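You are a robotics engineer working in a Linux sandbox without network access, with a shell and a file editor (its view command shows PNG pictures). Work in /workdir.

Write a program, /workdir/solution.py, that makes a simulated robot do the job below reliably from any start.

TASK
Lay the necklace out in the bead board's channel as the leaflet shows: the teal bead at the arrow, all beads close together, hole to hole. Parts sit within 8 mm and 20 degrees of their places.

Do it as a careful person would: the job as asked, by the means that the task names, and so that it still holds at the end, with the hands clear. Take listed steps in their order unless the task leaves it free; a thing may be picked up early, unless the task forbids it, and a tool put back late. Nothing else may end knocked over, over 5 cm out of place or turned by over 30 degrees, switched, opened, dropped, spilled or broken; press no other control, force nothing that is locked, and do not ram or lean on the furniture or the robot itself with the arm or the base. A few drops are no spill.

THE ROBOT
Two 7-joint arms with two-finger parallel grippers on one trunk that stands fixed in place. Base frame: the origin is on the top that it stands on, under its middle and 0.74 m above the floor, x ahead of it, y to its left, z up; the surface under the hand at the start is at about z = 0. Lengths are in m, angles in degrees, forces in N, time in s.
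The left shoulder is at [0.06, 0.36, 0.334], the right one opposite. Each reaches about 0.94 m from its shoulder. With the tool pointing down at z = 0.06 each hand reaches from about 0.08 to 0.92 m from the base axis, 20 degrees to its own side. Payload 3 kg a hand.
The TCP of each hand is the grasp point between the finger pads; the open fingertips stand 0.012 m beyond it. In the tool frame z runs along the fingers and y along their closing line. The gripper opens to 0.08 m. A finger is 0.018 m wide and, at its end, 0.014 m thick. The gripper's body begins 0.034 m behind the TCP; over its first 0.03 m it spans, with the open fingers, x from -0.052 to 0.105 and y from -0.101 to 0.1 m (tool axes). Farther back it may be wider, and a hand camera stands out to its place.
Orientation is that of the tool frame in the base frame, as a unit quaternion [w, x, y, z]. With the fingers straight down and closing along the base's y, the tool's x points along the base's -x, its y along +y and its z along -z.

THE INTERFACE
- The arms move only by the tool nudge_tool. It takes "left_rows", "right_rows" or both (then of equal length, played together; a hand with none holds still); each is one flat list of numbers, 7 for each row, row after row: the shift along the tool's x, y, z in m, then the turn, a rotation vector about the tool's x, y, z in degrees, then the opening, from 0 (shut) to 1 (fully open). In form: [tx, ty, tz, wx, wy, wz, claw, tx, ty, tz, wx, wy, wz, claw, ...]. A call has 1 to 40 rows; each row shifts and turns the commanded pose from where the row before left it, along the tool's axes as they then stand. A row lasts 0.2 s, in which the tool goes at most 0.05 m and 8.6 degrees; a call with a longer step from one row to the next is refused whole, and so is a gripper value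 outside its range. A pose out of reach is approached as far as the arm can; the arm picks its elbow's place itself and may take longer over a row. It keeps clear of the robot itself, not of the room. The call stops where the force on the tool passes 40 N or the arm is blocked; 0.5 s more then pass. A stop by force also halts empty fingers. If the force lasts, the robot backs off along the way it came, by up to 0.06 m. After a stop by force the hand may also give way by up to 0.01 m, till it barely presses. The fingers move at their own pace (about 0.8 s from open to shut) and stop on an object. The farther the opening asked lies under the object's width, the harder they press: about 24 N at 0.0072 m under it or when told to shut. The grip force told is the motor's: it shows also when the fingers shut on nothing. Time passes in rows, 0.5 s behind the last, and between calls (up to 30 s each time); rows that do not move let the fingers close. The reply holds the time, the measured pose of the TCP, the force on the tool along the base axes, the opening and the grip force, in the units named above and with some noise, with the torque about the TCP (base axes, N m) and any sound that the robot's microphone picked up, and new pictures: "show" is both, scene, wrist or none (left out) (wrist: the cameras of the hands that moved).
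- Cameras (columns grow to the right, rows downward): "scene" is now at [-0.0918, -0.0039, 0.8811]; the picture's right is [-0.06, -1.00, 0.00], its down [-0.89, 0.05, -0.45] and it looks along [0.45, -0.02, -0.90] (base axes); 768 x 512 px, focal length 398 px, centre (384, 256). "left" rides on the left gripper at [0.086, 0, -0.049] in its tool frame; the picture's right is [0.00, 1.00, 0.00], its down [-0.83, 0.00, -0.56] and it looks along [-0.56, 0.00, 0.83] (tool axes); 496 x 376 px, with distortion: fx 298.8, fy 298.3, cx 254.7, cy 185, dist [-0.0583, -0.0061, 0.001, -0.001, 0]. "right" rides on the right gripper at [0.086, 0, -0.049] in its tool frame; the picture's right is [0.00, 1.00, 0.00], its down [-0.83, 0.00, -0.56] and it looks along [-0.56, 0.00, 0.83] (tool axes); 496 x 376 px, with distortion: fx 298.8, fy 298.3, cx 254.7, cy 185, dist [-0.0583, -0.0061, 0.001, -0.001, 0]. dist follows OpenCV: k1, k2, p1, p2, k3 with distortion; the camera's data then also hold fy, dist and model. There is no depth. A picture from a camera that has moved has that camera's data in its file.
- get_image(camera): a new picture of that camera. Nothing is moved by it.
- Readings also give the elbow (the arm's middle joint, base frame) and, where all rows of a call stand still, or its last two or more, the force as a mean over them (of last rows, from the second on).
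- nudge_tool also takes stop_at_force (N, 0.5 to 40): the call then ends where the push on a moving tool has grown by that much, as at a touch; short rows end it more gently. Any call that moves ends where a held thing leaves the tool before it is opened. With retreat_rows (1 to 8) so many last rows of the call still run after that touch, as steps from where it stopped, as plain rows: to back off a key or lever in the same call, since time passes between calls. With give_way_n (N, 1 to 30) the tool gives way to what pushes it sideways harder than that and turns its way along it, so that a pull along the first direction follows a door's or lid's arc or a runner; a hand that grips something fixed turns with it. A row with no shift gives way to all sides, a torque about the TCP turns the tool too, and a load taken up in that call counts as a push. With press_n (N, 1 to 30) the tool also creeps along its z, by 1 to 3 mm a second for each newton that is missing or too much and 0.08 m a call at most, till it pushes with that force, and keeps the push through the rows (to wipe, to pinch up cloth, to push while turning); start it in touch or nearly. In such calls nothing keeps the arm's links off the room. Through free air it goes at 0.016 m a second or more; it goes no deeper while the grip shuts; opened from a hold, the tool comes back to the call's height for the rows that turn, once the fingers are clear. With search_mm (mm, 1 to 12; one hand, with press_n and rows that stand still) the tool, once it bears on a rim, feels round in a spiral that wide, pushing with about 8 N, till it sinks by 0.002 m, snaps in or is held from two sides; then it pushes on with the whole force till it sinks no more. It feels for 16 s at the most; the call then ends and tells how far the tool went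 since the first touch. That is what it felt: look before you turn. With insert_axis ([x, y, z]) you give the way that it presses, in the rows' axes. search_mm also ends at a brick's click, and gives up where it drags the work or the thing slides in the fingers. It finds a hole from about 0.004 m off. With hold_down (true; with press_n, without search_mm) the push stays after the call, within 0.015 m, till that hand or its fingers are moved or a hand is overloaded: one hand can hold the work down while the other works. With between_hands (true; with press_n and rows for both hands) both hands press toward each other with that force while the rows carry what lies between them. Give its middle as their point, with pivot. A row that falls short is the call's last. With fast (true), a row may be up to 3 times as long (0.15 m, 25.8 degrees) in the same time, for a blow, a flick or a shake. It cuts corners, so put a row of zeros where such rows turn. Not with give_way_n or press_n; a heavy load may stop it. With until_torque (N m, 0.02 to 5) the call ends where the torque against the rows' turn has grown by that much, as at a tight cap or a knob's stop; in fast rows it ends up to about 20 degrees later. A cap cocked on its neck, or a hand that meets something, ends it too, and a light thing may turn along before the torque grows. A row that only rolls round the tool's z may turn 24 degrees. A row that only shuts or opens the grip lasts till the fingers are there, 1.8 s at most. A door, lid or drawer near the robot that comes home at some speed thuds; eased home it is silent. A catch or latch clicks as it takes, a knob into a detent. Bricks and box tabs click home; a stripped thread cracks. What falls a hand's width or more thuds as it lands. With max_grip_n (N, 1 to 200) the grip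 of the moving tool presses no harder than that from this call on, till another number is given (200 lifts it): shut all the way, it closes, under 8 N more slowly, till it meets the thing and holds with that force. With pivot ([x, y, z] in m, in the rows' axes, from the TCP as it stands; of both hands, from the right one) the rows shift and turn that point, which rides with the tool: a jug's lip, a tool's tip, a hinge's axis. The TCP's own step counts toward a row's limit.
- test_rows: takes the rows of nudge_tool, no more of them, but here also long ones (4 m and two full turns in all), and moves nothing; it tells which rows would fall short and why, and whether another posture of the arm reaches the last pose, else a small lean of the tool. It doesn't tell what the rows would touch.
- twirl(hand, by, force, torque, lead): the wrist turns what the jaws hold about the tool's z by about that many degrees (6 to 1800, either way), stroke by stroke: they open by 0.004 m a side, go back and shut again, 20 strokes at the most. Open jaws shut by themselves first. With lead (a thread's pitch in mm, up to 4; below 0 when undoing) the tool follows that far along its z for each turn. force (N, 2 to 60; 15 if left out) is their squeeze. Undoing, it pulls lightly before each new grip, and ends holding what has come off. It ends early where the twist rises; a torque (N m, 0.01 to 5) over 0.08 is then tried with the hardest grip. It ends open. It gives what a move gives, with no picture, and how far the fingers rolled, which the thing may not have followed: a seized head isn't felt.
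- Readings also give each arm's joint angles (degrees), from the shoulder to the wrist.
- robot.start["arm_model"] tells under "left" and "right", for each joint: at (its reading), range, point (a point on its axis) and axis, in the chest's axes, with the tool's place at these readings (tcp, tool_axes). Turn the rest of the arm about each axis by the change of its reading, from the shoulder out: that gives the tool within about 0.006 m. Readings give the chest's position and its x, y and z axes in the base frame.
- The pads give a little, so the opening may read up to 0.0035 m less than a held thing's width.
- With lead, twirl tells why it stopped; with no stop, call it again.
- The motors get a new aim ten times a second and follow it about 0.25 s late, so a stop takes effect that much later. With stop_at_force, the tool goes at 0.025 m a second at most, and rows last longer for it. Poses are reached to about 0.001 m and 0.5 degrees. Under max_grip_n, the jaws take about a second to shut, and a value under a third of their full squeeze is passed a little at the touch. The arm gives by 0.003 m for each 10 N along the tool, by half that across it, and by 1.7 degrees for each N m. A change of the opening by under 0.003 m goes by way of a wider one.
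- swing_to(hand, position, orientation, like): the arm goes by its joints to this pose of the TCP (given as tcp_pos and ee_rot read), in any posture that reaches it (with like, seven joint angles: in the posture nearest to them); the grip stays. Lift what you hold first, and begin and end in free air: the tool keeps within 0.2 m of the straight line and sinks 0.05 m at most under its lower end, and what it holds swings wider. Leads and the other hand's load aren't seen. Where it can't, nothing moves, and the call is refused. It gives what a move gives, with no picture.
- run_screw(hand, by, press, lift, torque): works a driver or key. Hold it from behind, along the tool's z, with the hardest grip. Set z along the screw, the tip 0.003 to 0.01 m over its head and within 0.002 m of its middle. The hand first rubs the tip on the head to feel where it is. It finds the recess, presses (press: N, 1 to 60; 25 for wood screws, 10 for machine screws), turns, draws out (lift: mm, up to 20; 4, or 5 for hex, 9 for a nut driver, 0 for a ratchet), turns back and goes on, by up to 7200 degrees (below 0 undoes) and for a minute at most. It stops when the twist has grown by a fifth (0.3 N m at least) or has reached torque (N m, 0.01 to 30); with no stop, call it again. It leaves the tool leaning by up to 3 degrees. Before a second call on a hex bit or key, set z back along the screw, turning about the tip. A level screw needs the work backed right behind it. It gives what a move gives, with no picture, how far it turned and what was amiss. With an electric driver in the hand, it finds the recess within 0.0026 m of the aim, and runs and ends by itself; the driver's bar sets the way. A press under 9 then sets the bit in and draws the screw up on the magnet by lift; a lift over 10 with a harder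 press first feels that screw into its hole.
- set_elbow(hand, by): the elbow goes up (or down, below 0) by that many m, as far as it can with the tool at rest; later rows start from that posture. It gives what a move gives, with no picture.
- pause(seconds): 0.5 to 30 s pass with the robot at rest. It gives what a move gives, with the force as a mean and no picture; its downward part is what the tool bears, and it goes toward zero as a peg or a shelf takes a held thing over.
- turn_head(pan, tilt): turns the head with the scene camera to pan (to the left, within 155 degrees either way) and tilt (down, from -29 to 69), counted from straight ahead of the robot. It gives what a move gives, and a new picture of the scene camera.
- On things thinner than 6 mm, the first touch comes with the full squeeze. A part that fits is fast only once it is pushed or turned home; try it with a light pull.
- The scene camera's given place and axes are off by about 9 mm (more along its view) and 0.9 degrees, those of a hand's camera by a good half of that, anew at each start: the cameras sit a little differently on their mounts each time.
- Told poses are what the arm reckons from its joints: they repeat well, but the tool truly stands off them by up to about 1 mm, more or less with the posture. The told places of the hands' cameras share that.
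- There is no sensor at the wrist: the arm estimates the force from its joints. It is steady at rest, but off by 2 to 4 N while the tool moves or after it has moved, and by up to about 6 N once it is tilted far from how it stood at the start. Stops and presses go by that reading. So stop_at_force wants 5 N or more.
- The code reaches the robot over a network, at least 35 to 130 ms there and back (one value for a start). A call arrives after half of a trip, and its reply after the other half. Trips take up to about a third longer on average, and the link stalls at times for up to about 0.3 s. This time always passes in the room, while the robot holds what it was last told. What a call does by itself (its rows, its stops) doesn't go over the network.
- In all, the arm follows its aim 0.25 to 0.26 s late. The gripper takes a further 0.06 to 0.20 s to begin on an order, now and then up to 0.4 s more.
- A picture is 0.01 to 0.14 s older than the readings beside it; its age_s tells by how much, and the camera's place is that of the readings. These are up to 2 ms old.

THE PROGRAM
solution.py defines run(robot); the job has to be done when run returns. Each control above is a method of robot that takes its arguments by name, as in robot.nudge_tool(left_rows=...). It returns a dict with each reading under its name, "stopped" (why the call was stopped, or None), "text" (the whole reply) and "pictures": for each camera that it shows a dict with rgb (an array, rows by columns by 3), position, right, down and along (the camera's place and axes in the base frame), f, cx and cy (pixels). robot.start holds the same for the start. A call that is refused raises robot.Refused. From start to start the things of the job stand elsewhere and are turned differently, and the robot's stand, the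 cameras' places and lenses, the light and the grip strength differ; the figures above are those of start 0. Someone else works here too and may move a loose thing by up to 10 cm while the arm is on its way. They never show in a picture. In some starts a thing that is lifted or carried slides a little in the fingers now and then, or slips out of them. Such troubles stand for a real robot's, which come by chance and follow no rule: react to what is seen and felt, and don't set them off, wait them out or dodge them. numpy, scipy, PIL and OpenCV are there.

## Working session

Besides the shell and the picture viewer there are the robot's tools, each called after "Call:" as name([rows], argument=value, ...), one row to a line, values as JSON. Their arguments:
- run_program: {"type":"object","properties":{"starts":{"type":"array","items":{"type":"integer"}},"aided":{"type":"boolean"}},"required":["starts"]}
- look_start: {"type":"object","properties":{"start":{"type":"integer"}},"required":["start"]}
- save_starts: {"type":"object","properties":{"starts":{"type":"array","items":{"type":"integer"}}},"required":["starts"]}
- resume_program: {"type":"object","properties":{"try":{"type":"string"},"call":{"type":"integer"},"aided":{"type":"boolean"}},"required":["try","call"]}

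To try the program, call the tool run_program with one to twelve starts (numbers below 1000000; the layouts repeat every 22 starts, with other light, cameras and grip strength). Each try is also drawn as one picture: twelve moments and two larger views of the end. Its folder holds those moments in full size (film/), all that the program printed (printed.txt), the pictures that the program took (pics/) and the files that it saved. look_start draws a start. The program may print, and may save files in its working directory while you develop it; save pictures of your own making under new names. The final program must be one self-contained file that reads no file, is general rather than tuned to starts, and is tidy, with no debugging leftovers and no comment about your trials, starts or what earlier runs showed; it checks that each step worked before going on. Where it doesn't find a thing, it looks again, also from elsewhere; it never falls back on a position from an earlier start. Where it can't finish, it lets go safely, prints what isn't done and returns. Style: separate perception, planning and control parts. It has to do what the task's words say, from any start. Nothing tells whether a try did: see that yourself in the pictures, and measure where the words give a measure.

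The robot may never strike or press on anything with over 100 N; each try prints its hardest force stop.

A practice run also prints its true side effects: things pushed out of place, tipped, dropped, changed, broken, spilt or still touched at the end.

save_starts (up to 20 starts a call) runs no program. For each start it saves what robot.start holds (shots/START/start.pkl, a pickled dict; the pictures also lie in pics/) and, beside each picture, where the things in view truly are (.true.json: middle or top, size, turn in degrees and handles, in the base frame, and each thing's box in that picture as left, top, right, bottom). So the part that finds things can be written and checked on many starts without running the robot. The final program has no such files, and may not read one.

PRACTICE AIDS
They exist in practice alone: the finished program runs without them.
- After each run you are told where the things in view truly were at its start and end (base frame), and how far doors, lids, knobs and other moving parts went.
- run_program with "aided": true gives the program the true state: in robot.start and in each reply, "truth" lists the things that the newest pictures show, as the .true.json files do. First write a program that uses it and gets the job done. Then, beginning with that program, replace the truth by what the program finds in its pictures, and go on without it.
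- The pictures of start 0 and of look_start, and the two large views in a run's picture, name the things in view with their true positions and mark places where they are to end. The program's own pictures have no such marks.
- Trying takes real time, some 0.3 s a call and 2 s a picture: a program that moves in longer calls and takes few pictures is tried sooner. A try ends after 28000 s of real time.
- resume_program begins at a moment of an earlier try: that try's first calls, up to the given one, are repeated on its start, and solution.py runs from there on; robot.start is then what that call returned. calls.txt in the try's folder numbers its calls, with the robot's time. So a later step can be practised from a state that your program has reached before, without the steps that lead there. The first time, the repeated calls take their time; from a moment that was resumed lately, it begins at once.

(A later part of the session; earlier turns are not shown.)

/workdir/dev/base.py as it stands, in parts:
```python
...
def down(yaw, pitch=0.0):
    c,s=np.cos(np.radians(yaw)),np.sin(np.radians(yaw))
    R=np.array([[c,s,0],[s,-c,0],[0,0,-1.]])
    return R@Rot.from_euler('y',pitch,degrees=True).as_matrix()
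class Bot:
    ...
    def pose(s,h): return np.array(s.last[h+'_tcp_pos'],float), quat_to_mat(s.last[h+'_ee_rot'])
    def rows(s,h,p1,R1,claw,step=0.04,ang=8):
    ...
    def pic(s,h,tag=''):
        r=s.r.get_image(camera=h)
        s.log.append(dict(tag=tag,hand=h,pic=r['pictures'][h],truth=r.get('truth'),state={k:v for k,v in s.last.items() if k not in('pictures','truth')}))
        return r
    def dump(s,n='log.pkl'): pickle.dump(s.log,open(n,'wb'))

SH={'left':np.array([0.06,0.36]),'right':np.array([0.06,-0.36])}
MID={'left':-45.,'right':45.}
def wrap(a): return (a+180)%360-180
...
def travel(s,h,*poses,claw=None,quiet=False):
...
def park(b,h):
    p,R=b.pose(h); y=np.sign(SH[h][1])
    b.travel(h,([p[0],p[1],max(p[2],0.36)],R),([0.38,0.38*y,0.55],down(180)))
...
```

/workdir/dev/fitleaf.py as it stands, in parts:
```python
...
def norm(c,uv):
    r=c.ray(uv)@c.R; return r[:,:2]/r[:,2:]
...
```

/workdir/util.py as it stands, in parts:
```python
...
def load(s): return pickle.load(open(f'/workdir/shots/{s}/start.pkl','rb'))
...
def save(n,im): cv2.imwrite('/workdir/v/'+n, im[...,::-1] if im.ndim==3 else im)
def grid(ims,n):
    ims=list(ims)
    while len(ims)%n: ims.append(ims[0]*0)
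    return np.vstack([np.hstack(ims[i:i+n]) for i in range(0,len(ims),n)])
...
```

```bash
cd /workdir && cat src/20_view.py src/30_board.py
```

```text
# =============================================================================
# Perception: pictures
# =============================================================================

@dataclass
class Camera:
    """What has been learnt about a camera: its mounting error and its colour cast."""
    mount: np.ndarray = field(default_factory=lambda: np.zeros(6))
    cast: np.ndarray = field(default_factory=lambda: np.ones(3, np.float32))


class View:
    """A picture with its camera's place; tool and opening tell where the fingers are in it."""

    def __init__(self, picture, camera, tool=None, opening=FULL_OPENING):
        self.rgb = np.asarray(picture["rgb"])[..., :3]
        self.camera, self.tool, self.opening = camera, tool, opening
        self.told_place = np.array(picture["position"], float)
        u, _, v = np.linalg.svd(np.array([picture[k] for k in ("right", "down", "along")], float).T)
        self.told_axes = u @ v
        self.focal = np.array([picture["f"], picture.get("fy", picture["f"])], float)
        self.centre = np.array([picture["cx"], picture["cy"]], float)
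        self.dist = np.array(picture.get("dist", np.zeros(5)), float)
        self.size = np.array(self.rgb.shape[1::-1])

    @property
    def place(self):
        return self.told_place + self.told_axes @ self.camera.mount[:3]

    @property
    def axes(self):
        return self.told_axes @ cv2.Rodrigues(self.camera.mount[3:])[0]

    @property
    def colours(self):
        """The picture without the camera's colour cast."""
        return self.rgb.astype(np.float32) / self.camera.cast

    def _distortion(self, x, y):
        k1, k2, p1, p2, k3 = self.dist
        r = np.minimum(x * x + y * y, 2.5)
        return (1 + r * (k1 + r * (k2 + r * k3)),
                2 * p1 * x * y + p2 * (r + 2 * x * x), p1 * (r + 2 * y * y) + 2 * p2 * x * y)

    def project(self, points):
        local = (points - self.place) @ self.axes
        depth = np.maximum(local[..., 2], 1e-3)
        x, y = local[..., 0] / depth, local[..., 1] / depth
        gain, dx, dy = self._distortion(x, y)
        return np.stack([x * gain + dx, y * gain + dy], -1) * self.focal + self.centre

    def rays(self, pixels):
        seen = (np.asarray(pixels, float) - self.centre) / self.focal
        x, y = seen[..., 0], seen[..., 1]
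        for _ in range(6):
            gain, dx, dy = self._distortion(x, y)
            x, y = (seen[..., 0] - dx) / gain, (seen[..., 1] - dy) / gain
        return unit(np.stack([x, y, np.ones_like(x)], -1) @ self.axes.T)

    def at_height(self, pixels, z):
        rays = self.rays(pixels)
        return self.place + rays * ((z - self.place[2]) / np.minimum(rays[..., 2:], -0.05))

    def free_pixels(self):
        """1 where the picture isn't covered by the hand's own fingers."""
        mask = np.ones(self.rgb.shape[:2], np.uint8)
        if self.tool is not None:
            for side in (-1, 1):
                corners = [[x, side * (self.opening / 2 + y), z]
                           for x in (-0.0095, 0.0095) for z, thick in ((0.0125, 0.015), (-0.034, 0.028))
                           for y in (-0.0003, thick)]
                pixels = self.project(np.array(corners) @ self.tool.R.T + self.tool.p)
                cv2.fillConvexPoly(mask, cv2.convexHull(np.round(pixels).astype(np.int32)), 0)
        return mask

    def resample(self, points, image=None):
        """The picture at a grid of points, and where it has anything to tell."""
        pixels = self.project(points).astype(np.float32)
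        image = self.colours if image is None else image
        values = cv2.remap(image, pixels, None, cv2.INTER_CUBIC, borderMode=cv2.BORDER_REPLICATE)
        valid = cv2.remap(self.free_pixels(), pixels, None, cv2.INTER_NEAREST)
        return np.maximum(values, 0), valid > 0

    def sees(self, point, margin=0):
        pixel = self.project(point)
        if (pixel < margin).any() or (pixel > self.size - 1 - margin).any():
            return False
        return bool(self.free_pixels()[int(pixel[1]), int(pixel[0])])


class Plan:
    """A square grid on a level plane, to look at pictures as if from straight above."""

    def __init__(self, low, high, step):
        self.low, self.step = np.array(low, float), step
        self.x, self.y = np.meshgrid(np.arange(low[0], high[0], step), np.arange(low[1], high[1], step))

    def points(self, z):
        return np.stack([self.x, self.y, np.full_like(self.x, z)], -1)

    def position(self, column, row):
        return self.low + self.step * np.array([column, row], float)


def shades(rgb):
    """Log brightness, redness and yellowness; shade changes only the first."""
    logs = np.log(np.asarray(rgb, np.float32) + 12.0)
    red, green, blue = logs[..., 0], logs[..., 1], logs[..., 2]
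    return np.stack([(red + green + blue) / 3, red - green, (red + green) / 2 - blue], -1)


def box_distance(local, half):
    """The signed distance of points from a rectangle about the origin."""
    over = np.abs(local) - half
    return np.linalg.norm(np.maximum(over, 0), axis=-1) + np.minimum(over.max(-1), 0)


def best_rectangle(evidence, plan, template, yaws):
    """The position, yaw and score at which template(local xy) best matches the evidence."""
    reach = np.arange(-0.19, 0.19 + plan.step / 2, plan.step)
    grid = np.stack(np.meshgrid(reach - reach.mean(), reach - reach.mean()), -1)
    best = (None, None, -np.inf)
    for yaw in yaws:
        kernel = template(grid @ turn([0, 0, yaw])[:2, :2]).astype(np.float32)
        scores = cv2.filter2D(evidence.astype(np.float32), -1, kernel, borderType=cv2.BORDER_CONSTANT)
        _, score, _, cell = cv2.minMaxLoc(scores)
        if score > best[2]:
            best = (plan.position(*cell), float(yaw), score)
    return best


# =============================================================================
# Perception: the bead board, and the cameras' mounts
# =============================================================================

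def spot_board(view):
    """The board's rough place: a grey rectangle in wood, with a white arrow.  None if unseen."""
    plan = Plan((0.0, -0.42), (0.62, 0.42), 0.004)
    rgb, valid = view.resample(plan.points(MAT_HEIGHT), cv2.GaussianBlur(view.colours, (0, 0), 0.8))
    tone = shades(rgb)
    greyness = np.clip((0.28 - tone[..., 2]) / 0.1, -1, 1) * valid

    def template(local):
        distance = box_distance(local, MAT_HALF)
        inner, outer = (distance < 0) & (distance > -0.03), (distance > 0) & (distance < 0.016)
        return (inner / inner.sum() - outer / outer.sum()) / 2

    _, yaw, _ = best_rectangle(greyness, plan, template, np.arange(0, 180, 4))
    middle, yaw, score = best_rectangle(greyness, plan, template, yaw + np.arange(-3, 4))
    if score < 0.6:
        return None
    light = cv2.GaussianBlur(view.colours.min(2), (0, 0), 1.0)
    spots = ARROW.mean(0) + 0.003 * np.stack(np.meshgrid([-1, 0, 1], [-1, 0, 1]), -1)
    choices = [Frame(np.append(middle, MAT_HEIGHT), wrap(yaw + half_turn)) for half_turn in (0, 180)]
    return max(choices, key=lambda frame: view.resample(frame.to_world(spots), light)[0].max())


def light_marks(view, board):
    """The board coordinates of the small light marks on and around the mat."""
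    plan = Plan((-0.11, -0.10), (0.11, 0.125), 0.0005)
    grey, valid = view.resample(board.to_world(plan.points(0.0)), view.colours.min(2))
    grey = cv2.GaussianBlur(grey, (0, 0), 1.0)
    ground = cv2.medianBlur(np.clip(grey, 0, 255).astype(np.uint8), 15).astype(np.float32)
    excess = (grey - ground) / (ground + 10) * cv2.erode(valid.astype(np.uint8), np.ones((9, 9)))
    count, labels, stats, _ = cv2.connectedComponentsWithStats((excess > 0.055).astype(np.uint8))
    marks = []
    for label in range(1, count):
        left, top, width, height, area = stats[label]
        if 10 <= area <= 130 and 6 <= max(width, height) <= 28:
            window = np.s_[top:top + height, left:left + width]
            weight = (excess[window] - 0.04) * (labels[window] == label)
            marks.append([np.average(plan.x[window], weights=weight),
                          np.average(plan.y[window], weights=weight)])
    return np.array(marks).reshape(-1, 2)


def match_ticks(view, board, slack):
    """The ticks seen, and their pixels, if the board is within slack of its supposed place."""
    marks = light_marks(view, board)
    if len(marks) < 5:
        return np.zeros((0, 2)), np.zeros((0, 2))
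    tree = cKDTree(marks)
    shifts = (marks[:, None] - TICKS).reshape(-1, 2)
    shifts = np.vstack([[0.0, 0.0], shifts[np.linalg.norm(shifts, axis=1) < slack]])
    twists = (-3, -1.5, 0, 1.5, 3) if slack > 0.005 else (0,)
    guesses = np.concatenate([TICKS @ turn([0, 0, a])[:2, :2].T + shifts[:, None] for a in twists])
    guess = guesses[np.exp(-(tree.query(guesses)[0] / 0.0016) ** 2).sum(1).argmax()]
    near, nearest = np.zeros(len(TICKS), bool), None
    for tolerance in (0.0025, 0.0018, 0.0012):
        distance, nearest = tree.query(guess)
        near = distance < tolerance
        if near.sum() < 5:
            return np.zeros((0, 2)), np.zeros((0, 2))
        ticks, seen = TICKS[near] @ [1, 1j], marks[nearest[near]] @ [1, 1j]
        similar = np.polyval(np.polyfit(ticks, seen, 1), TICKS @ [1, 1j])
        guess = np.column_stack([similar.real, similar.imag])
    return TICKS[near], view.project(board.to_world(marks[nearest[near]]))


def calibrate(views, board):
    """Fit the camera's mount and the board's place to the ticks in several views of one hand.

    Returns the board's frame, or None if the views don't agree with the pattern.
    """
    camera = views[0].camera

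    def misfit(values, matches):
        camera.mount = values[4:]
        frame = Frame(values[:3], np.degrees(values[3]))
        errors = [(view.project(frame.to_world(ticks)) - pixels).ravel()
                  for view, (ticks, pixels) in zip(views, matches)]
        prior = np.r_[(values[2] - MAT_HEIGHT) / 0.001, values[4:7] / 0.02, values[7:] / 0.03]
        return np.concatenate(errors + [prior])

    values = np.r_[board.origin, np.radians(board.yaw), camera.mount]
    for slack in (0.03, 0.012, 0.003):
        matches = [match_ticks(view, board, slack) for view in views]
        matches = [(ticks, pixels) if len(ticks) >= 14 else (ticks[:0], pixels[:0]) for ticks, pixels in matches]
        fit = least_squares(misfit, values, args=(matches,), x_scale=0.001, loss="soft_l1", f_scale=0.5)
        values = fit.x
        camera.mount, board = values[4:], Frame(values[:3], np.degrees(values[3]))
    enough = sum(len(ticks) > 0 for ticks, _ in matches) >= 3
    if enough and np.median(np.abs(fit.fun)) < 0.6:
        return board
    camera.mount = np.zeros(6)
    return None


def refit_board(view, board, slack=0.003):
    """The board's frame as this view's ticks tell it; None if they aren't about where they were."""
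    ticks, pixels = match_ticks(view, board, slack)
    if len(ticks) < 6:
        return None

    def misfit(change):
        frame = Frame(board.origin + np.append(change[:2], 0.0), board.yaw + np.degrees(change[2]))
        return np.append((view.project(frame.to_world(ticks)) - pixels).ravel(), change[2] / 0.003)

    change = least_squares(misfit, np.zeros(3), x_scale=0.001, loss="soft_l1", f_scale=0.5).x
    return Frame(board.origin + np.append(change[:2], 0.0), board.yaw + np.degrees(change[2]))


def learn_cast(view, board):
    """Take the mat's grey for the camera's neutral colour."""
    grey, valid = view.resample(board.to_world(Plan((-0.05, -0.03), (0.05, 0.08), 0.004).points(0.0)),
                                view.rgb.astype(np.float32))
    colour = np.median(grey[valid], axis=0)
    view.camera.cast = (colour / colour.mean()).astype(np.float32)
```

```bash
cd /workdir && cat dev/base.py dev/t3.py dev/lib.py dev/kin0.py util.py dev/e_board.py
```

```text
import json, time, pickle
import numpy as np, cv2
from scipy.spatial.transform import Rotation as Rot

def quat_to_mat(q): return Rot.from_quat([q[1],q[2],q[3],q[0]]).as_matrix()
def down(yaw, pitch=0.0):
    c,s=np.cos(np.radians(yaw)),np.sin(np.radians(yaw))
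    R=np.array([[c,s,0],[s,-c,0],[0,0,-1.]])
    return R@Rot.from_euler('y',pitch,degrees=True).as_matrix()
class Bot:
    def __init__(s,robot):
        s.r=robot; s.last=robot.start; s.claw={'left':1.,'right':1.}; s.log=[]
    def pose(s,h): return np.array(s.last[h+'_tcp_pos'],float), quat_to_mat(s.last[h+'_ee_rot'])
    def rows(s,h,p1,R1,claw,step=0.04,ang=8):
        p0,R0=s.pose(h)
        rv=Rot.from_matrix(R0.T@R1).as_rotvec()
        n=int(max(1,np.ceil(np.linalg.norm(p1-p0)/step),np.ceil(np.degrees(np.linalg.norm(rv))/ang)))
        out=[];R=R0
        for i in range(n):
            out+=list(R.T@(p1-p0)/n)+list(np.degrees(rv)/n)+[claw]
            R=R@Rot.from_rotvec(rv/n).as_matrix()
        return [float(x) for x in out]
    def go(s,h,p,R,claw=None,step=0.04,**kw):
        if claw is not None: s.claw[h]=claw
        rows=s.rows(h,np.array(p,float),R,s.claw[h],step)
        s.last=s.r.nudge_tool(**{h+'_rows':rows},**kw)
        q,Q=s.pose(h)
        print(h,'t',s.last['time'],'err',np.round((q-p)*1000,1),np.round(np.degrees(Rot.from_matrix(R.T@Q).as_rotvec()),1),s.last['stopped'],s.last[h+'_joint angles'],s.last[h+'_opening'],s.last[h+'_force'])
        return s.last
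    def pic(s,h,tag=''):
        r=s.r.get_image(camera=h)
        s.log.append(dict(tag=tag,hand=h,pic=r['pictures'][h],truth=r.get('truth'),state={k:v for k,v in s.last.items() if k not in('pictures','truth')}))
        return r
    def dump(s,n='log.pkl'): pickle.dump(s.log,open(n,'wb'))

SH={'left':np.array([0.06,0.36]),'right':np.array([0.06,-0.36])}
MID={'left':-45.,'right':45.}
def wrap(a): return (a+180)%360-180
def split(h,p,R):
    z=R[:,2]; ax=np.cross([0,0,-1.],z); n=np.linalg.norm(ax)
    tilt=ax/n*np.arctan2(n,-z[2]) if n>1e-9 else np.zeros(3)
    R0=Rot.from_rotvec(-tilt).as_matrix()@R
    yaw=np.degrees(np.arctan2(R0[1,0],R0[0,0]))
    d=p[:2]-SH[h]; az=np.degrees(np.arctan2(d[1],d[0]))
    rel=wrap(yaw-az-180-MID[h])+MID[h]
    return np.r_[np.linalg.norm(d),az,p[2],rel,tilt[:2]]
def join(h,c):
    a=np.radians(c[1])
    return np.r_[SH[h]+c[0]*np.array([np.cos(a),np.sin(a)]),c[2]], Rot.from_rotvec([c[4],c[5],0]).as_matrix()@down(c[3]+c[1]+180)
def polar_rows(h,poses,claw):
    out=[]
    for (p0,R0),(p1,R1) in zip(poses,poses[1:]):
        a,b=split(h,p0,R0),split(h,p1,R1)
        n=1
        while True:
            P=[join(h,a+(b-a)*i/n) for i in range(n+1)]
            r=[np.r_[A.T@(q-p),np.degrees(Rot.from_matrix(A.T@B).as_rotvec()),claw] for (p,A),(q,B) in zip(P,P[1:])]
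            r=np.array(r)
            k=max(np.linalg.norm(r[:,:3],axis=1).max()/0.045,np.linalg.norm(r[:,3:6],axis=1).max()/8.3)
            if k<=1: break
            n=max(n+1,int(np.ceil(n*k)))
        out+=list(r)
    return np.array(out)
def travel(s,h,*poses,claw=None,quiet=False):
    if claw is not None: s.claw[h]=claw
    poses=[(np.array(p,float),R) for p,R in poses]
    rows=polar_rows(h,[s.pose(h)]+poses,s.claw[h])
    for i in range(0,len(rows),40):
        s.last=s.r.nudge_tool(**{h+'_rows':[float(x) for x in rows[i:i+40].ravel()]})
    p,R=poses[-1]; q,Q=s.pose(h)
    e=np.linalg.norm(q-p)
    if not quiet: print(h,np.round(split(h,p,R),2),'t',s.last['time'],'err',round(e*1000,1),np.round(np.degrees(Rot.from_matrix(R.T@Q).magnitude()),1),s.last['stopped'] or '',s.last[h+'_joint angles'], s.last['text'].split('\n')[-1] if e>0.004 else '')
    return e<0.004
Bot.travel=travel
def qq(R):
    x=Rot.from_matrix(R).as_quat(); return [float(x[3]),float(x[0]),float(x[1]),float(x[2])]
def swing(b,h,p,R,like=None):
    try:
        kw={} if like is None else dict(like=[float(v) for v in like])
        b.last=b.r.swing_to(hand=h,position=[float(v) for v in p],orientation=qq(R),**kw)
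        print('swing',b.last['time'],b.last[h+'_tcp_pos'],b.last[h+'_joint angles'],b.last['stopped'])
        return True
    except b.r.Refused as e: print('refused',e)
Bot.swing=swing
def test(b,h,*poses):
    P=[b.pose(h)]+[(np.array(p,float),R) for p,R in poses]
    rows=[np.r_[A.T@(q-p),np.degrees(Rot.from_matrix(A.T@B).as_rotvec()),b.claw[h]] for (p,A),(q,B) in zip(P,P[1:])]
    return b.r.test_rows(**{h+'_rows':[float(v) for v in np.ravel(rows)]})
Bot.test=test
def park(b,h):
    p,R=b.pose(h); y=np.sign(SH[h][1])
    b.travel(h,([p[0],p[1],max(p[2],0.36)],R),([0.38,0.38*y,0.55],down(180)))
Bot.park=park
CAM=np.array([0.086,0,-0.049])
def azim(h,p): d=np.array(p[:2])-SH[h]; return np.degrees(np.arctan2(d[1],d[0]))
def run(robot):
    b=Bot(robot); rng=np.random.default_rng(int(robot.start['left_tcp_pos'][0]*1e4))
    T={}
    def note(r):
        for x in r.get('truth') or []: T[(x['name'],round(x['centre'][0],3),round(x['centre'][1],3))]=x
    b.park('left'); b.park('right')
    note(b.pic('scene','scene'))
    board=[x for x in T.values() if x['name']=='bead board'][0]; c=np.array(board['centre'])+[0,0,0.01]
    def aim(h,target,dist,rel,pitch):
        R=down(azim(h,target)+180+rel,pitch)
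        return np.array(target)-R@(CAM+dist*np.array([-0.56,0,0.83])+[0.0,0,0]),R
    for h,sg in (('left',1),('right',-1)):
        R=down(180,34)
        for cam in ([0.26,0.37*sg,0.35],[0.42,0.33*sg,0.39]):
            b.travel(h,(np.array(cam)-R@CAM,R)); note(b.pic(h,'survey'))
        for dist,rel,pitch in ((0.33,0,34),(0.25,70*sg,20),(0.25,-60*sg,20),(0.18,-140*sg,0)):
            b.travel(h,aim(h,c+[0,0,0],dist,rel,pitch)); note(b.pic(h,'calib'))
        b.travel(h,aim(h,[0.2,0.15*sg,0],0.33,-60*sg,25)); note(b.pic(h,'survey'))
        b.park(h)
    beads=[x for x in T.values() if 'bead' in x['name'] and 'board' not in x['name']]
    for h in ('left','right'):
        mine=[]
        for x in beads:
            p=np.array(x['centre']); r={k:np.linalg.norm(p[:2]-SH[k]) for k in SH}
            best=min(r,key=lambda k:abs(r[k]-0.48))
            if best==h and 0.28<r[h]<0.76 and min(r.values())>0.17: mine.append(x)
        mine.sort(key=lambda x:azim(h,x['centre']))
        b.travel(h,([0.36,SH[h][1]*0.5,0.3],down(azim(h,[0.36,SH[h][1]*0.5])+180)))
        for x in mine:
            p=np.array(x['centre']); az=azim(h,p)
            rel1=[wrap(x['yaw']+k-az-180-MID[h]) for k in (0,180)]; rel1=min(rel1,key=abs)+MID[h]+rng.normal()*8
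            rel0=rel1+rng.uniform(25,100)*(1 if rel1<MID[h] else -1)
            for rel in (rel0,rel1):
                R=down(az+180+rel); q=p-R@[0.02,0,0.048]; q[2]=max(q[2],0.062)
                ext=max((q+R@[a,bb,0])[0] for a in (-0.05,0.11) for bb in (-0.1,0.1))
                if ext>0.48 and abs(q[1])<0.36: continue
                p0,R0=b.pose(h)
                mid=join(h,(split(h,p0,R0)+split(h,q,R))/2)
                if 'every row' not in b.test(h,mid,(q,R))['text']: continue
                if np.linalg.norm(p0-q)>0.06: b.travel(h,(np.r_[p0[:2],max(0.12,p0[2])],R0),(np.r_[q[:2],0.12],R),(q,R),quiet=True)
                else: b.travel(h,(q,R),quiet=True)
                b.pic(h,('close',x))
        b.park(h)
    b.log.append(list(T.values()))
    b.dump()
import sys,glob,os; sys.path.insert(0,'/workdir')
from util import *
for f in sorted(glob.glob('/workdir/src/*.py')): exec(compile(open(f).read(),f,'exec'))
def mkview(l,cams):
    h=l['hand']; st=l['state']
    if h=='scene': return View(l['pic'],cams[h])
    q=st[h+'_ee_rot']
    return View(l['pic'],cams[h],Pose(np.array(st[h+'_tcp_pos']),Rotation.from_quat([*q[1:],q[0]]).as_matrix()),st[h+'_opening'])
class Kin:
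    def __init__(s,start,h):
        m=start['arm_model'][h]
        s.at=np.radians(m['at']); s.rng=np.radians(m['range'])
        C=np.array(start['chest axes'],float).T; o=np.array(start['chest position'],float)
        s.pt=np.array(m['point'])@C.T+o; ax=np.array(m['axis'])@C.T; s.ax=ax/np.linalg.norm(ax,axis=1)[:,None]
        s.tcp=C@np.array(m['tcp'])+o; s.R=C@np.array(m['tool_axes']).T
    def fk(s,q):
        R=np.eye(3);t=np.zeros(3);P=[];A=[]
        for i in range(7):
            P.append(R@s.pt[i]+t);A.append(R@s.ax[i])
            Q=cv2.Rodrigues(s.ax[i]*(q[i]-s.at[i]))[0]
            t=t+R@(s.pt[i]-Q@s.pt[i]);R=R@Q
        return R@s.tcp+t,R@s.R,np.array(P),np.array(A)
    def ik(s,p,R,q,n=60):
        q=np.array(q,float)
        for i in range(n):
            p0,R0,P,A=s.fk(q)
            e=np.r_[p-p0,0.3*cv2.Rodrigues(R@R0.T)[0].ravel()]
            if np.linalg.norm(e)<1e-4: return q
            J=np.vstack([np.cross(A,p0-P).T,0.3*A.T])
            free=np.ones(7)
            for k in range(2):
                Jf=J*free
                dq=Jf.T@np.linalg.solve(Jf@Jf.T+1e-4*np.eye(6),e)
                free=free*~(((q+dq<s.rng[:,0]+0.02)&(q<s.rng[:,0]+0.03))|((q+dq>s.rng[:,1]-0.02)&(q>s.rng[:,1]-0.03)))
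            dq*=min(1,0.4/np.abs(dq).max())
            q=np.clip(q+dq,s.rng[:,0]+0.02,s.rng[:,1]-0.02)
        return None
import pickle, json, numpy as np, cv2
def load(s): return pickle.load(open(f'/workdir/shots/{s}/start.pkl','rb'))
def truth(s,c='scene'): return json.load(open(f'/workdir/shots/{s}/pics/000_{c}.true.json'))['things']
def save(n,im): cv2.imwrite('/workdir/v/'+n, im[...,::-1] if im.ndim==3 else im)
def grid(ims,n):
    ims=list(ims)
    while len(ims)%n: ims.append(ims[0]*0)
    return np.vstack([np.hstack(ims[i:i+n]) for i in range(0,len(ims),n)])
def up(im,f): return cv2.resize(im,None,fx=f,fy=f,interpolation=cv2.INTER_CUBIC)
from scipy.spatial.transform import Rotation as Rot
class Cam:
    def __init__(s,p,corr=None):
        s.rgb=p['rgb']; s.o=np.array(p['position'],float)
        M=np.array([p['right'],p['down'],p['along']],float).T
        u,_,v=np.linalg.svd(M); s.R=u@v
        if corr is not None:
            s.o=s.o+s.R@corr[:3]; s.R=s.R@Rot.from_rotvec(corr[3:6]).as_matrix()
        s.f=np.array([p['f'],p.get('fy',p['f'])]); s.c=np.array([p['cx'],p['cy']]); s.k=np.array(p.get('dist',[0]*5),float)
    def proj(s,P):
        X=(np.asarray(P)-s.o)@s.R; x=X[...,0]/X[...,2]; y=X[...,1]/X[...,2]
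        r=x*x+y*y; k=s.k; g=1+r*(k[0]+r*(k[1]+r*k[4]))
        return np.stack([x*g+2*k[2]*x*y+k[3]*(r+2*x*x),y*g+k[2]*(r+2*y*y)+2*k[3]*x*y],-1)*s.f+s.c
    def ray(s,uv):
        d=(np.asarray(uv,float)-s.c)/s.f; x,y=d[...,0],d[...,1]; k=s.k
        for i in range(10):
            r=x*x+y*y; g=1+r*(k[0]+r*(k[1]+r*k[4]))
            x,y=(d[...,0]-2*k[2]*x*y-k[3]*(r+2*x*x))/g,(d[...,1]-k[2]*(r+2*y*y)-2*k[3]*x*y)/g
        v=np.stack([x,y,np.ones_like(x)],-1)@s.R.T
        return v/np.linalg.norm(v,axis=-1,keepdims=True)
    def onz(s,uv,z):
        d=s.ray(uv); return s.o+d*((z-s.o[2])/d[...,2:])
    def sample(s,P):
        uv=s.proj(P).astype(np.float32)
        return cv2.remap(s.rgb,uv[...,0],uv[...,1],cv2.INTER_CUBIC)
from lib import *
import time
for s in range(40):
    d=load(s); t=[x for x in truth(s) if x['name']=='bead board'][0]
    t0=time.time(); b=spot_board(View(d['pictures']['scene'],Camera()))
    print(s,None if b is None else (np.round((b.origin-t['centre'])[:2]*1000).tolist(),round(wrap(b.yaw-t['yaw']))),end='; ')
print(time.time()-t0)
for f in sorted(glob.glob('/workdir/runs/007*/log.pkl')):
    L=pickle.load(open(f,'rb')); cams={k:Camera() for k in('scene','left','right')}
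    t=[x for x in L[-1] if x['name']=='bead board'][0]
    for h in('left','right'):
        V=[mkview(l,cams) for l in L[:-1] if l['hand']==h and l['tag']=='calib']
        t0=time.time(); b0=spot_board(V[0]); b=calibrate(V,b0); learn_cast(V[0],b)
        print(f[-16:-8],h,np.round((b.origin-t['centre'])*1000,1),round(wrap(b.yaw-t['yaw']),2),np.round(cams[h].mount*1000,1),cams[h].cast.round(2),[len(match_ticks(v,b,0.003)[0]) for v in V],[np.round((refit_board(v,b).origin-b.origin)[:2]*1000,1).tolist() for v in V],round(time.time()-t0,1))
```

View /workdir/start0/pics/000_scene.png

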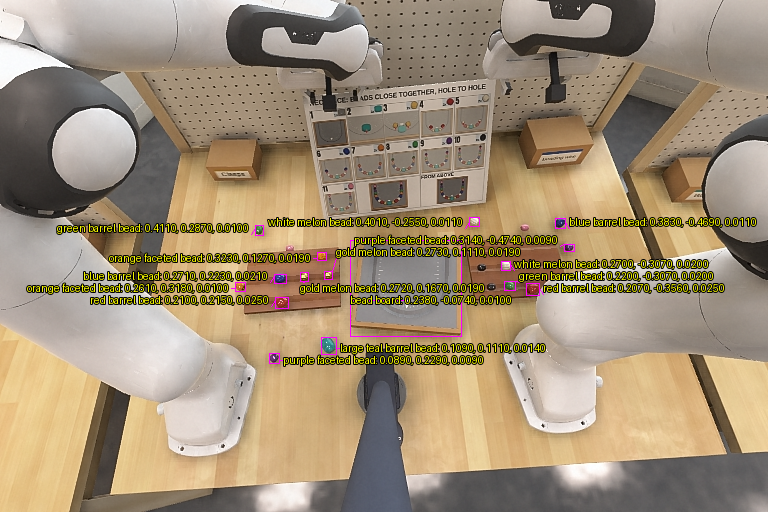

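```bash
cd /workdir/dev && cat > show1.py <<'E'
from lib import *
L=pickle.load(open('/workdir/runs/007_start13/log.pkl','rb'))
ims=[l['pic']['rgb'] for l in L[:-1] if l['tag']=='survey']
save('a.png',grid(ims,3))
ims=[l['pic']['rgb'] for l in L[:-1] if l['tag'][0]=='close']
save('b.png',grid(ims[:12],4))
for t in L[-1]: print(t)
E
python show1.py | head -40
```

```text
{'name': 'bead board', 'centre': [0.274, 0.069, 0.01], 'size': [0.244, 0.215, 0.021], 'yaw': 90.0, 'tilt': 0, 'foot_top_z': [0.0, 0.021]}
{'name': 'large teal barrel bead', 'centre': [0.242, 0.32, 0.024], 'size': [0.032, 0.028, 0.028], 'yaw': -93.0, 'tilt': 0, 'foot_top_z': [0.01, 0.038]}
{'name': 'gold melon bead', 'centre': [0.294, 0.359, 0.019], 'size': [0.017, 0.02, 0.02], 'yaw': -93.0, 'tilt': 0, 'foot_top_z': [0.009, 0.029]}
{'name': 'gold melon bead', 'centre': [0.31, 0.26, 0.01], 'size': [0.017, 0.02, 0.02], 'yaw': -43.0, 'tilt': 0, 'foot_top_z': [0.0, 0.02]}
{'name': 'red barrel bead', 'centre': [0.246, 0.39, 0.022], 'size': [0.024, 0.024, 0.024], 'yaw': -93.0, 'tilt': 0, 'foot_top_z': [0.01, 0.034]}
{'name': 'red barrel bead', 'centre': [0.077, -0.205, 0.012], 'size': [0.024, 0.024, 0.024], 'yaw': 22.0, 'tilt': 0, 'foot_top_z': [0.0, 0.024]}
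{'name': 'white melon bead', 'centre': [0.369, -0.128, 0.021], 'size': [0.019, 0.021, 0.021], 'yaw': 46.0, 'tilt': 25, 'foot_top_z': [0.005, 0.036]}
{'name': 'white melon bead', 'centre': [0.32, -0.228, 0.021], 'size': [0.019, 0.021, 0.021], 'yaw': -36.0, 'tilt': 22, 'foot_top_z': [0.006, 0.036]}
{'name': 'blue barrel bead', 'centre': [0.418, -0.268, 0.011], 'size': [0.023, 0.022, 0.022], 'yaw': 34.0, 'tilt': 0, 'foot_top_z': [0.0, 0.022]}
{'name': 'blue barrel bead', 'centre': [0.298, 0.415, 0.021], 'size': [0.023, 0.022, 0.022], 'yaw': -93.0, 'tilt': 0, 'foot_top_z': [0.01, 0.032]}
{'name': 'orange faceted bead', 'centre': [0.457, 0.197, 0.01], 'size': [0.019, 0.02, 0.02], 'yaw': 136.0, 'tilt': 0, 'foot_top_z': [0.0, 0.02]}
{'name': 'orange faceted bead', 'centre': [0.301, 0.471, 0.019], 'size': [0.019, 0.02, 0.02], 'yaw': -93.0, 'tilt': 0, 'foot_top_z': [0.009, 0.029]}
{'name': 'green barrel bead', 'centre': [0.512, 0.419, 0.01], 'size': [0.021, 0.019, 0.019], 'yaw': -142.0, 'tilt': 0, 'foot_top_z': [0.0, 0.019]}
{'name': 'green barrel bead', 'centre': [0.197, -0.16, 0.01], 'size': [0.021, 0.019, 0.019], 'yaw': -100.0, 'tilt': 0, 'foot_top_z': [0.0, 0.019]}
{'name': 'purple faceted bead', 'centre': [0.32, -0.269, 0.018], 'size': [0.018, 0.018, 0.018], 'yaw': -90.0, 'tilt': 0, 'foot_top_z': [0.009, 0.027]}
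{'name': 'black barrel bead', 'centre': [0.32, -0.101, 0.018], 'size': [0.018, 0.017, 0.017], 'yaw': -90.0, 'tilt': 0, 'foot_top_z': [0.009, 0.026]}
{'name': 'purple faceted bead', 'centre': [0.251, 0.46, 0.018], 'size': [0.018, 0.018, 0.018], 'yaw': -93.0, 'tilt': 0, 'foot_top_z': [0.009, 0.027]}
```

View /workdir/v/a.png

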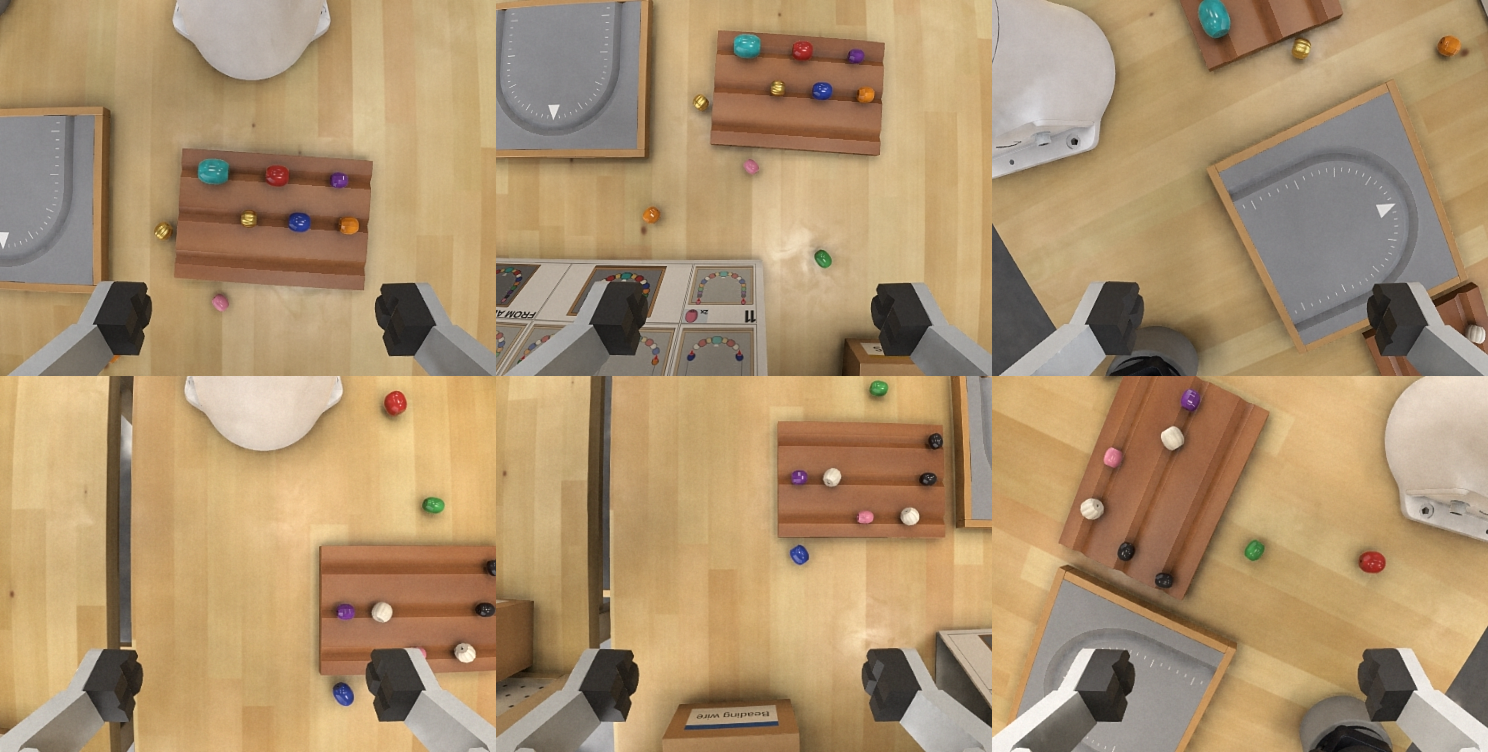

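View /workdir/v/b.png

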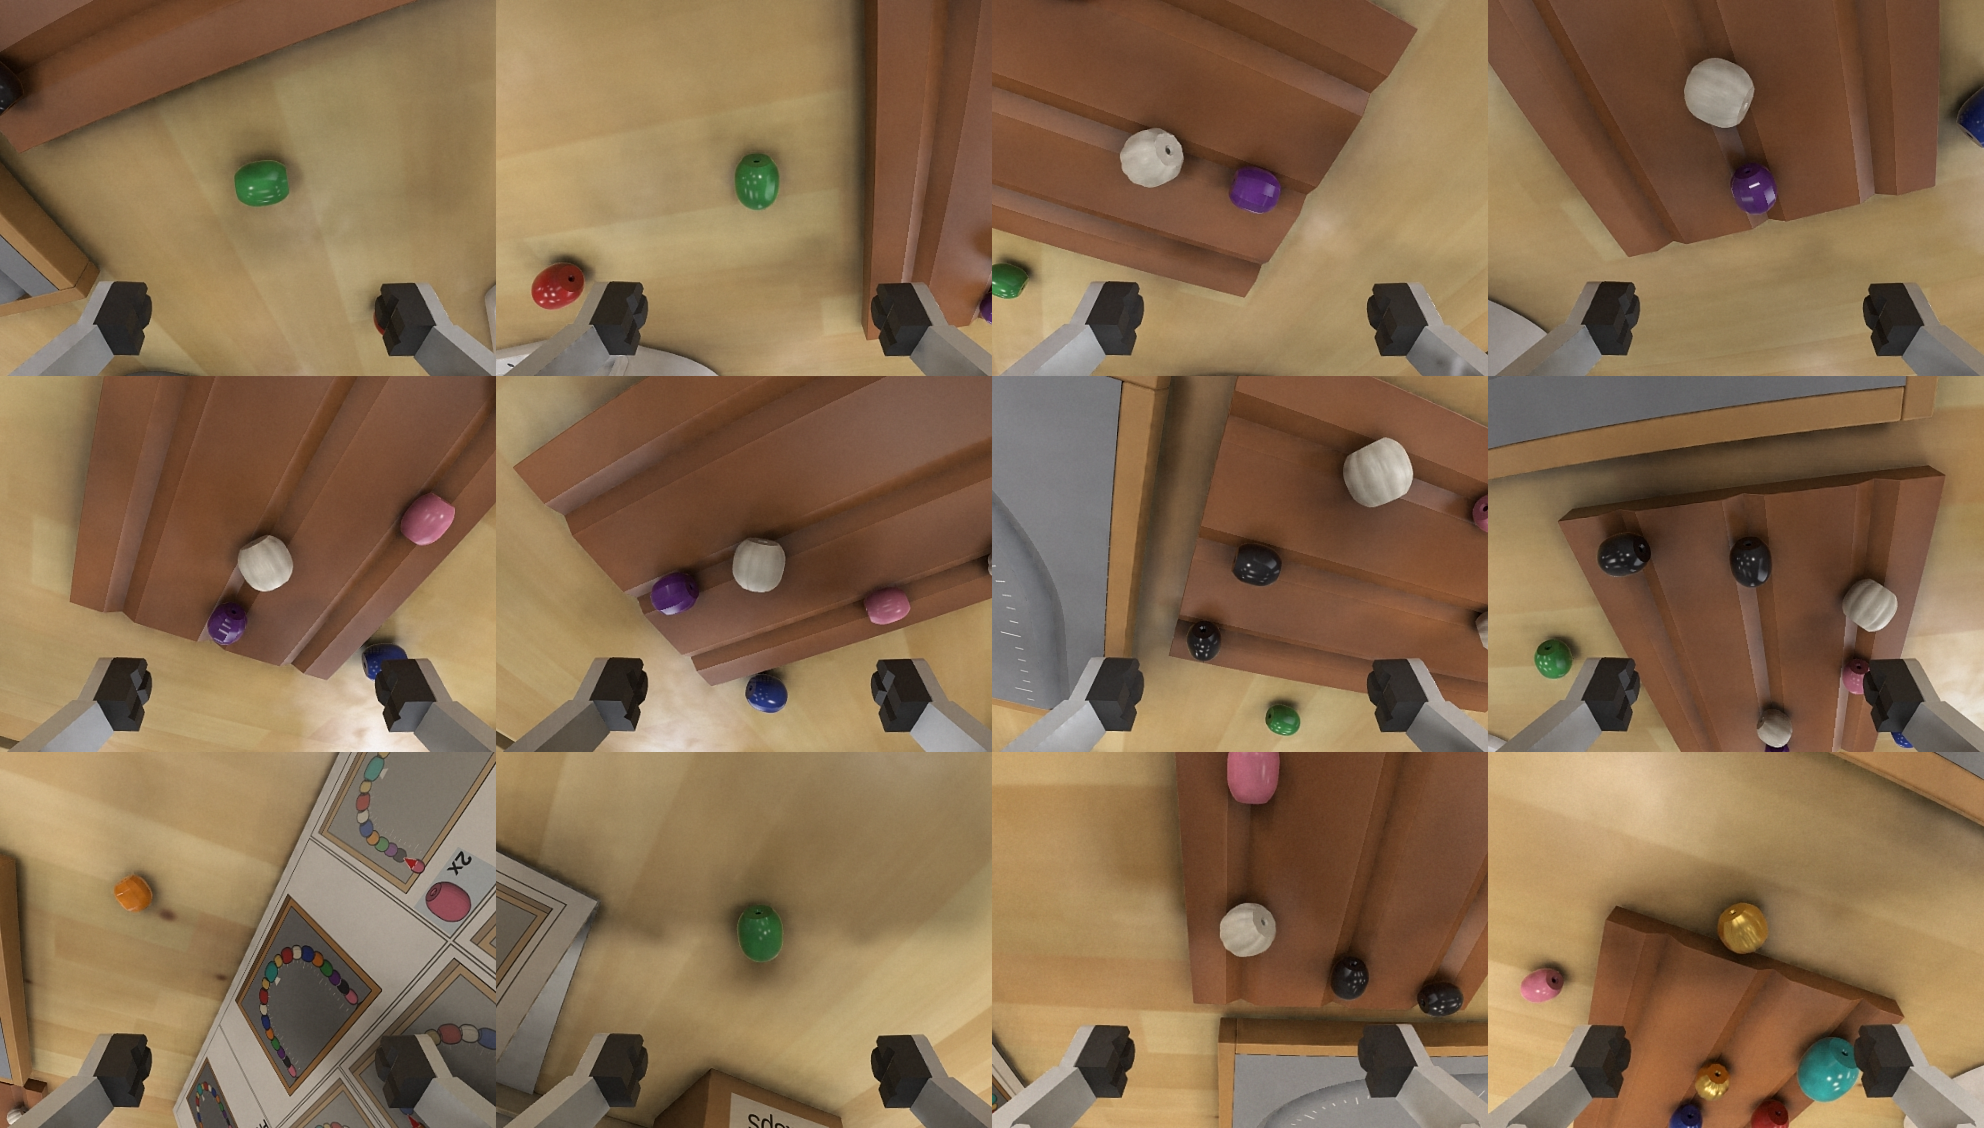

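```bash
cd /workdir/dev && cat > t4.py <<'E'
PL=dict(teal=0,gold=26.6,red=49.1,white=72.6,blue=95.6,orange=118.6,green=140.3,purple=161.2,black=180.3,pink=199.3)
def azim(h,p): d=np.array(p[:2])-SH[h]; return np.degrees(np.arctan2(d[1],d[0]))
def chan(arc):
    a=np.clip(arc/0.085,-np.pi/2,np.pi/2); st=abs(arc)-abs(a)*0.085
    return np.array([0.085*np.sin(a),0.0125-0.085*np.cos(a)+st]),np.degrees(a)
def run(robot):
    b=Bot(robot); T={}; F=open('log.txt','w')
    def say(*a): print(*a,file=F,flush=True)
    def note(r):
        for x in r.get('truth') or []: T[(x['name'],round(x['centre'][0],3),round(x['centre'][1],3))]=x
    b.park('left'); b.park('right')
    note(b.pic('scene','scene'))
    board=[x for x in T.values() if x['name']=='bead board'][0]; c=np.array(board['centre']); Rb=Rot.from_euler('z',board['yaw'],degrees=True).as_matrix()
    def err(h,p,R):
        q,Q=b.pose(h); return np.round((q-p)*1000,1).tolist(),np.round(np.degrees(Rot.from_matrix(R.T@Q).as_rotvec()),1).tolist()
    def go(h,p,R,claw=None,step=0.04,tag='',**kw):
        if claw is not None: b.claw[h]=claw
        b.last=robot.nudge_tool(**{h+'_rows':b.rows(h,np.array(p,float),R,b.claw[h],step)},**kw)
        say(' ',tag,'t',b.last['time'],err(h,p,R),b.last['stopped'],b.last[h+'_opening'],b.last[h+'_finger_force'],b.last[h+'_force'])
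    def best(h,p,yaw):
        az=azim(h,p); rel=min([wrap(yaw+k-az-180-MID[h]) for k in (0,180)],key=abs)+MID[h]
        return down(az+180+rel)
    cur=None
    for name in ('teal','gold','red','white'):
        beads=[x for x in T.values() if name in x['name']]
        for sg,x in zip((1,-1),beads):
            p=np.array(x['centre']); r={k:np.linalg.norm(p[:2]-SH[k]) for k in SH}
            h=min(r,key=lambda k:abs(r[k]-0.5)); rad=x['size'][1]/2
            if cur and cur!=h: b.park(cur)
            if cur!=h: b.travel(h,([0.36,SH[h][1]*0.5,0.3],down(azim(h,[0.36,SH[h][1]*0.5])+180)),quiet=True)
            cur=h
            say(name,h,x)
            R=best(h,p,x['yaw']); g=p+[0,0,0.012-0.004]
            b.travel(h,(np.r_[g[:2],0.1],R),claw=(2*rad+0.016)/0.08,quiet=True); say('  hover',err(h,np.r_[g[:2],0.1],R))
            go(h,g+[0,0,0.03],R,tag='above'); b.pic(h,('above',x))
            go(h,g+[0,0,0.03],R,tag='again')
            go(h,g,R,step=0.015,tag='down'); b.pic(h,('around',x))
            go(h,g,R,claw=0.0,tag='shut'); b.pic(h,('shut',x))
            go(h,np.r_[g[:2],0.085],R,tag='lift'); r_=b.pic(h,('held',x)); say('  held',[y for y in r_['truth'] if name in y['name']])
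            xy,a=chan(sg*PL[name]/1000); q=c+Rb@np.r_[xy,0]; q[2]=0.0165+rad*1.1+0.008
            R=best(h,q,board['yaw']+a)
            b.travel(h,(np.r_[q[:2],0.085],R),quiet=True); say('  carry',err(h,np.r_[q[:2],0.085],R),'goal',q.round(4),board['yaw']+a)
            go(h,q+[0,0,0.004],R,tag='near'); go(h,q+[0,0,0.004],R,tag='again'); b.pic(h,('near',x))
            go(h,q,R,tag='seat'); r_=b.pic(h,('seat',x)); say('  seat',[y for y in r_['truth'] if name in y['name']])
            go(h,q,R,claw=(2*rad+0.006)/0.08,tag='open'); r_=b.pic(h,('open',x)); say('  open',[y for y in r_['truth'] if name in y['name']])
            go(h,np.r_[q[:2],0.085],R,tag='up'); r_=b.pic(h,('placed',x)); say('  placed',[y for y in r_['truth'] if name in y['name']])
    b.park(cur)
    b.log.append(list(T.values()))
    b.dump()
E
cat base.py t4.py > ../solution.py
```

```text
(no output)
```

Call:
run_program(starts=[0], aided=true)

```text
start 0: the program ran to its end; ended at 114 s after 151 calls; force stops 0; side effects: none; picture: runs/008_start0/film.png
truly, at the start (base frame, m): bead board middle [0.238, -0.074, 0.01], turned -98.0 degrees; large teal barrel bead middle [0.109, 0.111, 0.014], turned -147.0 degrees; gold melon bead middle [0.272, 0.167, 0.019], turned -89.0 degrees; gold melon bead middle [0.273, 0.111, 0.019], turned -89.0 degrees; red barrel bead middle [0.21, 0.215, 0.025], turned -63.0 degrees; red barrel bead middle [0.207, -0.356, 0.025], turned -70.0 degrees; white melon bead middle [0.401, -0.255, 0.011], turned -130.0 degrees; white melon bead middle [0.27, -0.307, 0.02], turned -90.0 degrees; blue barrel bead middle [0.383, -0.469, 0.011], turned -50.0 degrees; blue barrel bead middle [0.271, 0.223, 0.021], turned -89.0 degrees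; orange faceted bead middle [0.323, 0.127, 0.019], turned -89.0 degrees; orange faceted bead middle [0.261, 0.318, 0.01], turned -122.0 degrees; green barrel bead middle [0.411, 0.287, 0.01], turned 173.0 degrees; green barrel bead middle [0.22, -0.307, 0.02], turned 56.0 degrees; purple faceted bead middle [0.314, -0.474, 0.009], turned 93.0 degrees; purple faceted bead middle [0.089, 0.229, 0.009], turned -42.0 degrees
truly, at the end (base frame, m): bead board middle [0.238, -0.074, 0.01], turned -98.0 degrees; large teal barrel bead middle [0.167, -0.066, 0.033], turned 92.0 degrees; gold melon bead middle [0.168, -0.091, 0.028], turned -83.0 degrees; gold melon bead middle [0.175, -0.037, 0.028], turned -115.0 degrees; red barrel bead middle [0.172, -0.217, 0.012], turned 43.0 degrees; red barrel bead middle [0.207, -0.356, 0.025], turned -70.0 degrees; white melon bead middle [0.401, -0.255, 0.011], turned -130.0 degrees; white melon bead middle [0.27, -0.307, 0.02], turned -90.0 degrees; blue barrel bead middle [0.383, -0.469, 0.011], turned -50.0 degrees; blue barrel bead middle [0.271, 0.223, 0.021], turned -89.0 degrees; orange faceted bead middle [0.323, 0.127, 0.019], turned -89.0 degrees; orange faceted bead middle [0.261, 0.318, 0.01], turned -122.0 degrees; green barrel bead middle [0.411, 0.287, 0.01], turned 173.0 degrees; green barrel bead middle [0.22, -0.307, 0.02], turned 56.0 degrees; purple faceted bead middle [0.314, -0.474, 0.009], turned 93.0 degrees; purple faceted bead middle [0.089, 0.229, 0.009], turned -42.0 degrees
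left [ 0.32  3.58  0.55 -3.58  0.    0.  ] t 3.3 err 0.6 0.2  [14.3, -40.8, -10.8, 122.9, -7.0, 97.4, 5.2] 
right [ 0.32 -3.58  0.55  3.58  0.    0.  ] t 5.3 err 1.3 0.3  [-1.7, -40.1, -1.3, 123.3, -0.7, 96.6, -2.6] 
right [ 0.32 -3.58  0.55  3.58  0.    0.  ] t 71.4 err 558.8 115.6  [-67.8, 21.7, 116.7, 173.8, -50.7, 25.1, -17.1] head pan, tilt: [-3.2, 63.5]
left [ 0.32  3.58  0.55 -3.58  0.    0.  ] t 89.8 err 670.7 58.0  [-2.3, 81.5, 93.2, 108.2, -81.1, 90.6, 48.1] head pan, tilt: [-3.2, 63.5]
right [ 0.32 -3.58  0.55  3.58  0.    0.  ] t 101.8 err 559.1 115.6  [-67.6, 21.6, 116.5, 173.7, -50.5, 25.1, -17.2] head pan, tilt: [-3.2, 63.5]
left [ 0.32  3.58  0.55 -3.58  0.    0.  ] t 114.2 err 677.8 60.8  [-1.7, 81.3, 92.2, 107.8, -81.2, 89.5, 45.4] head pan, tilt: [-3.2, 63.5]
```

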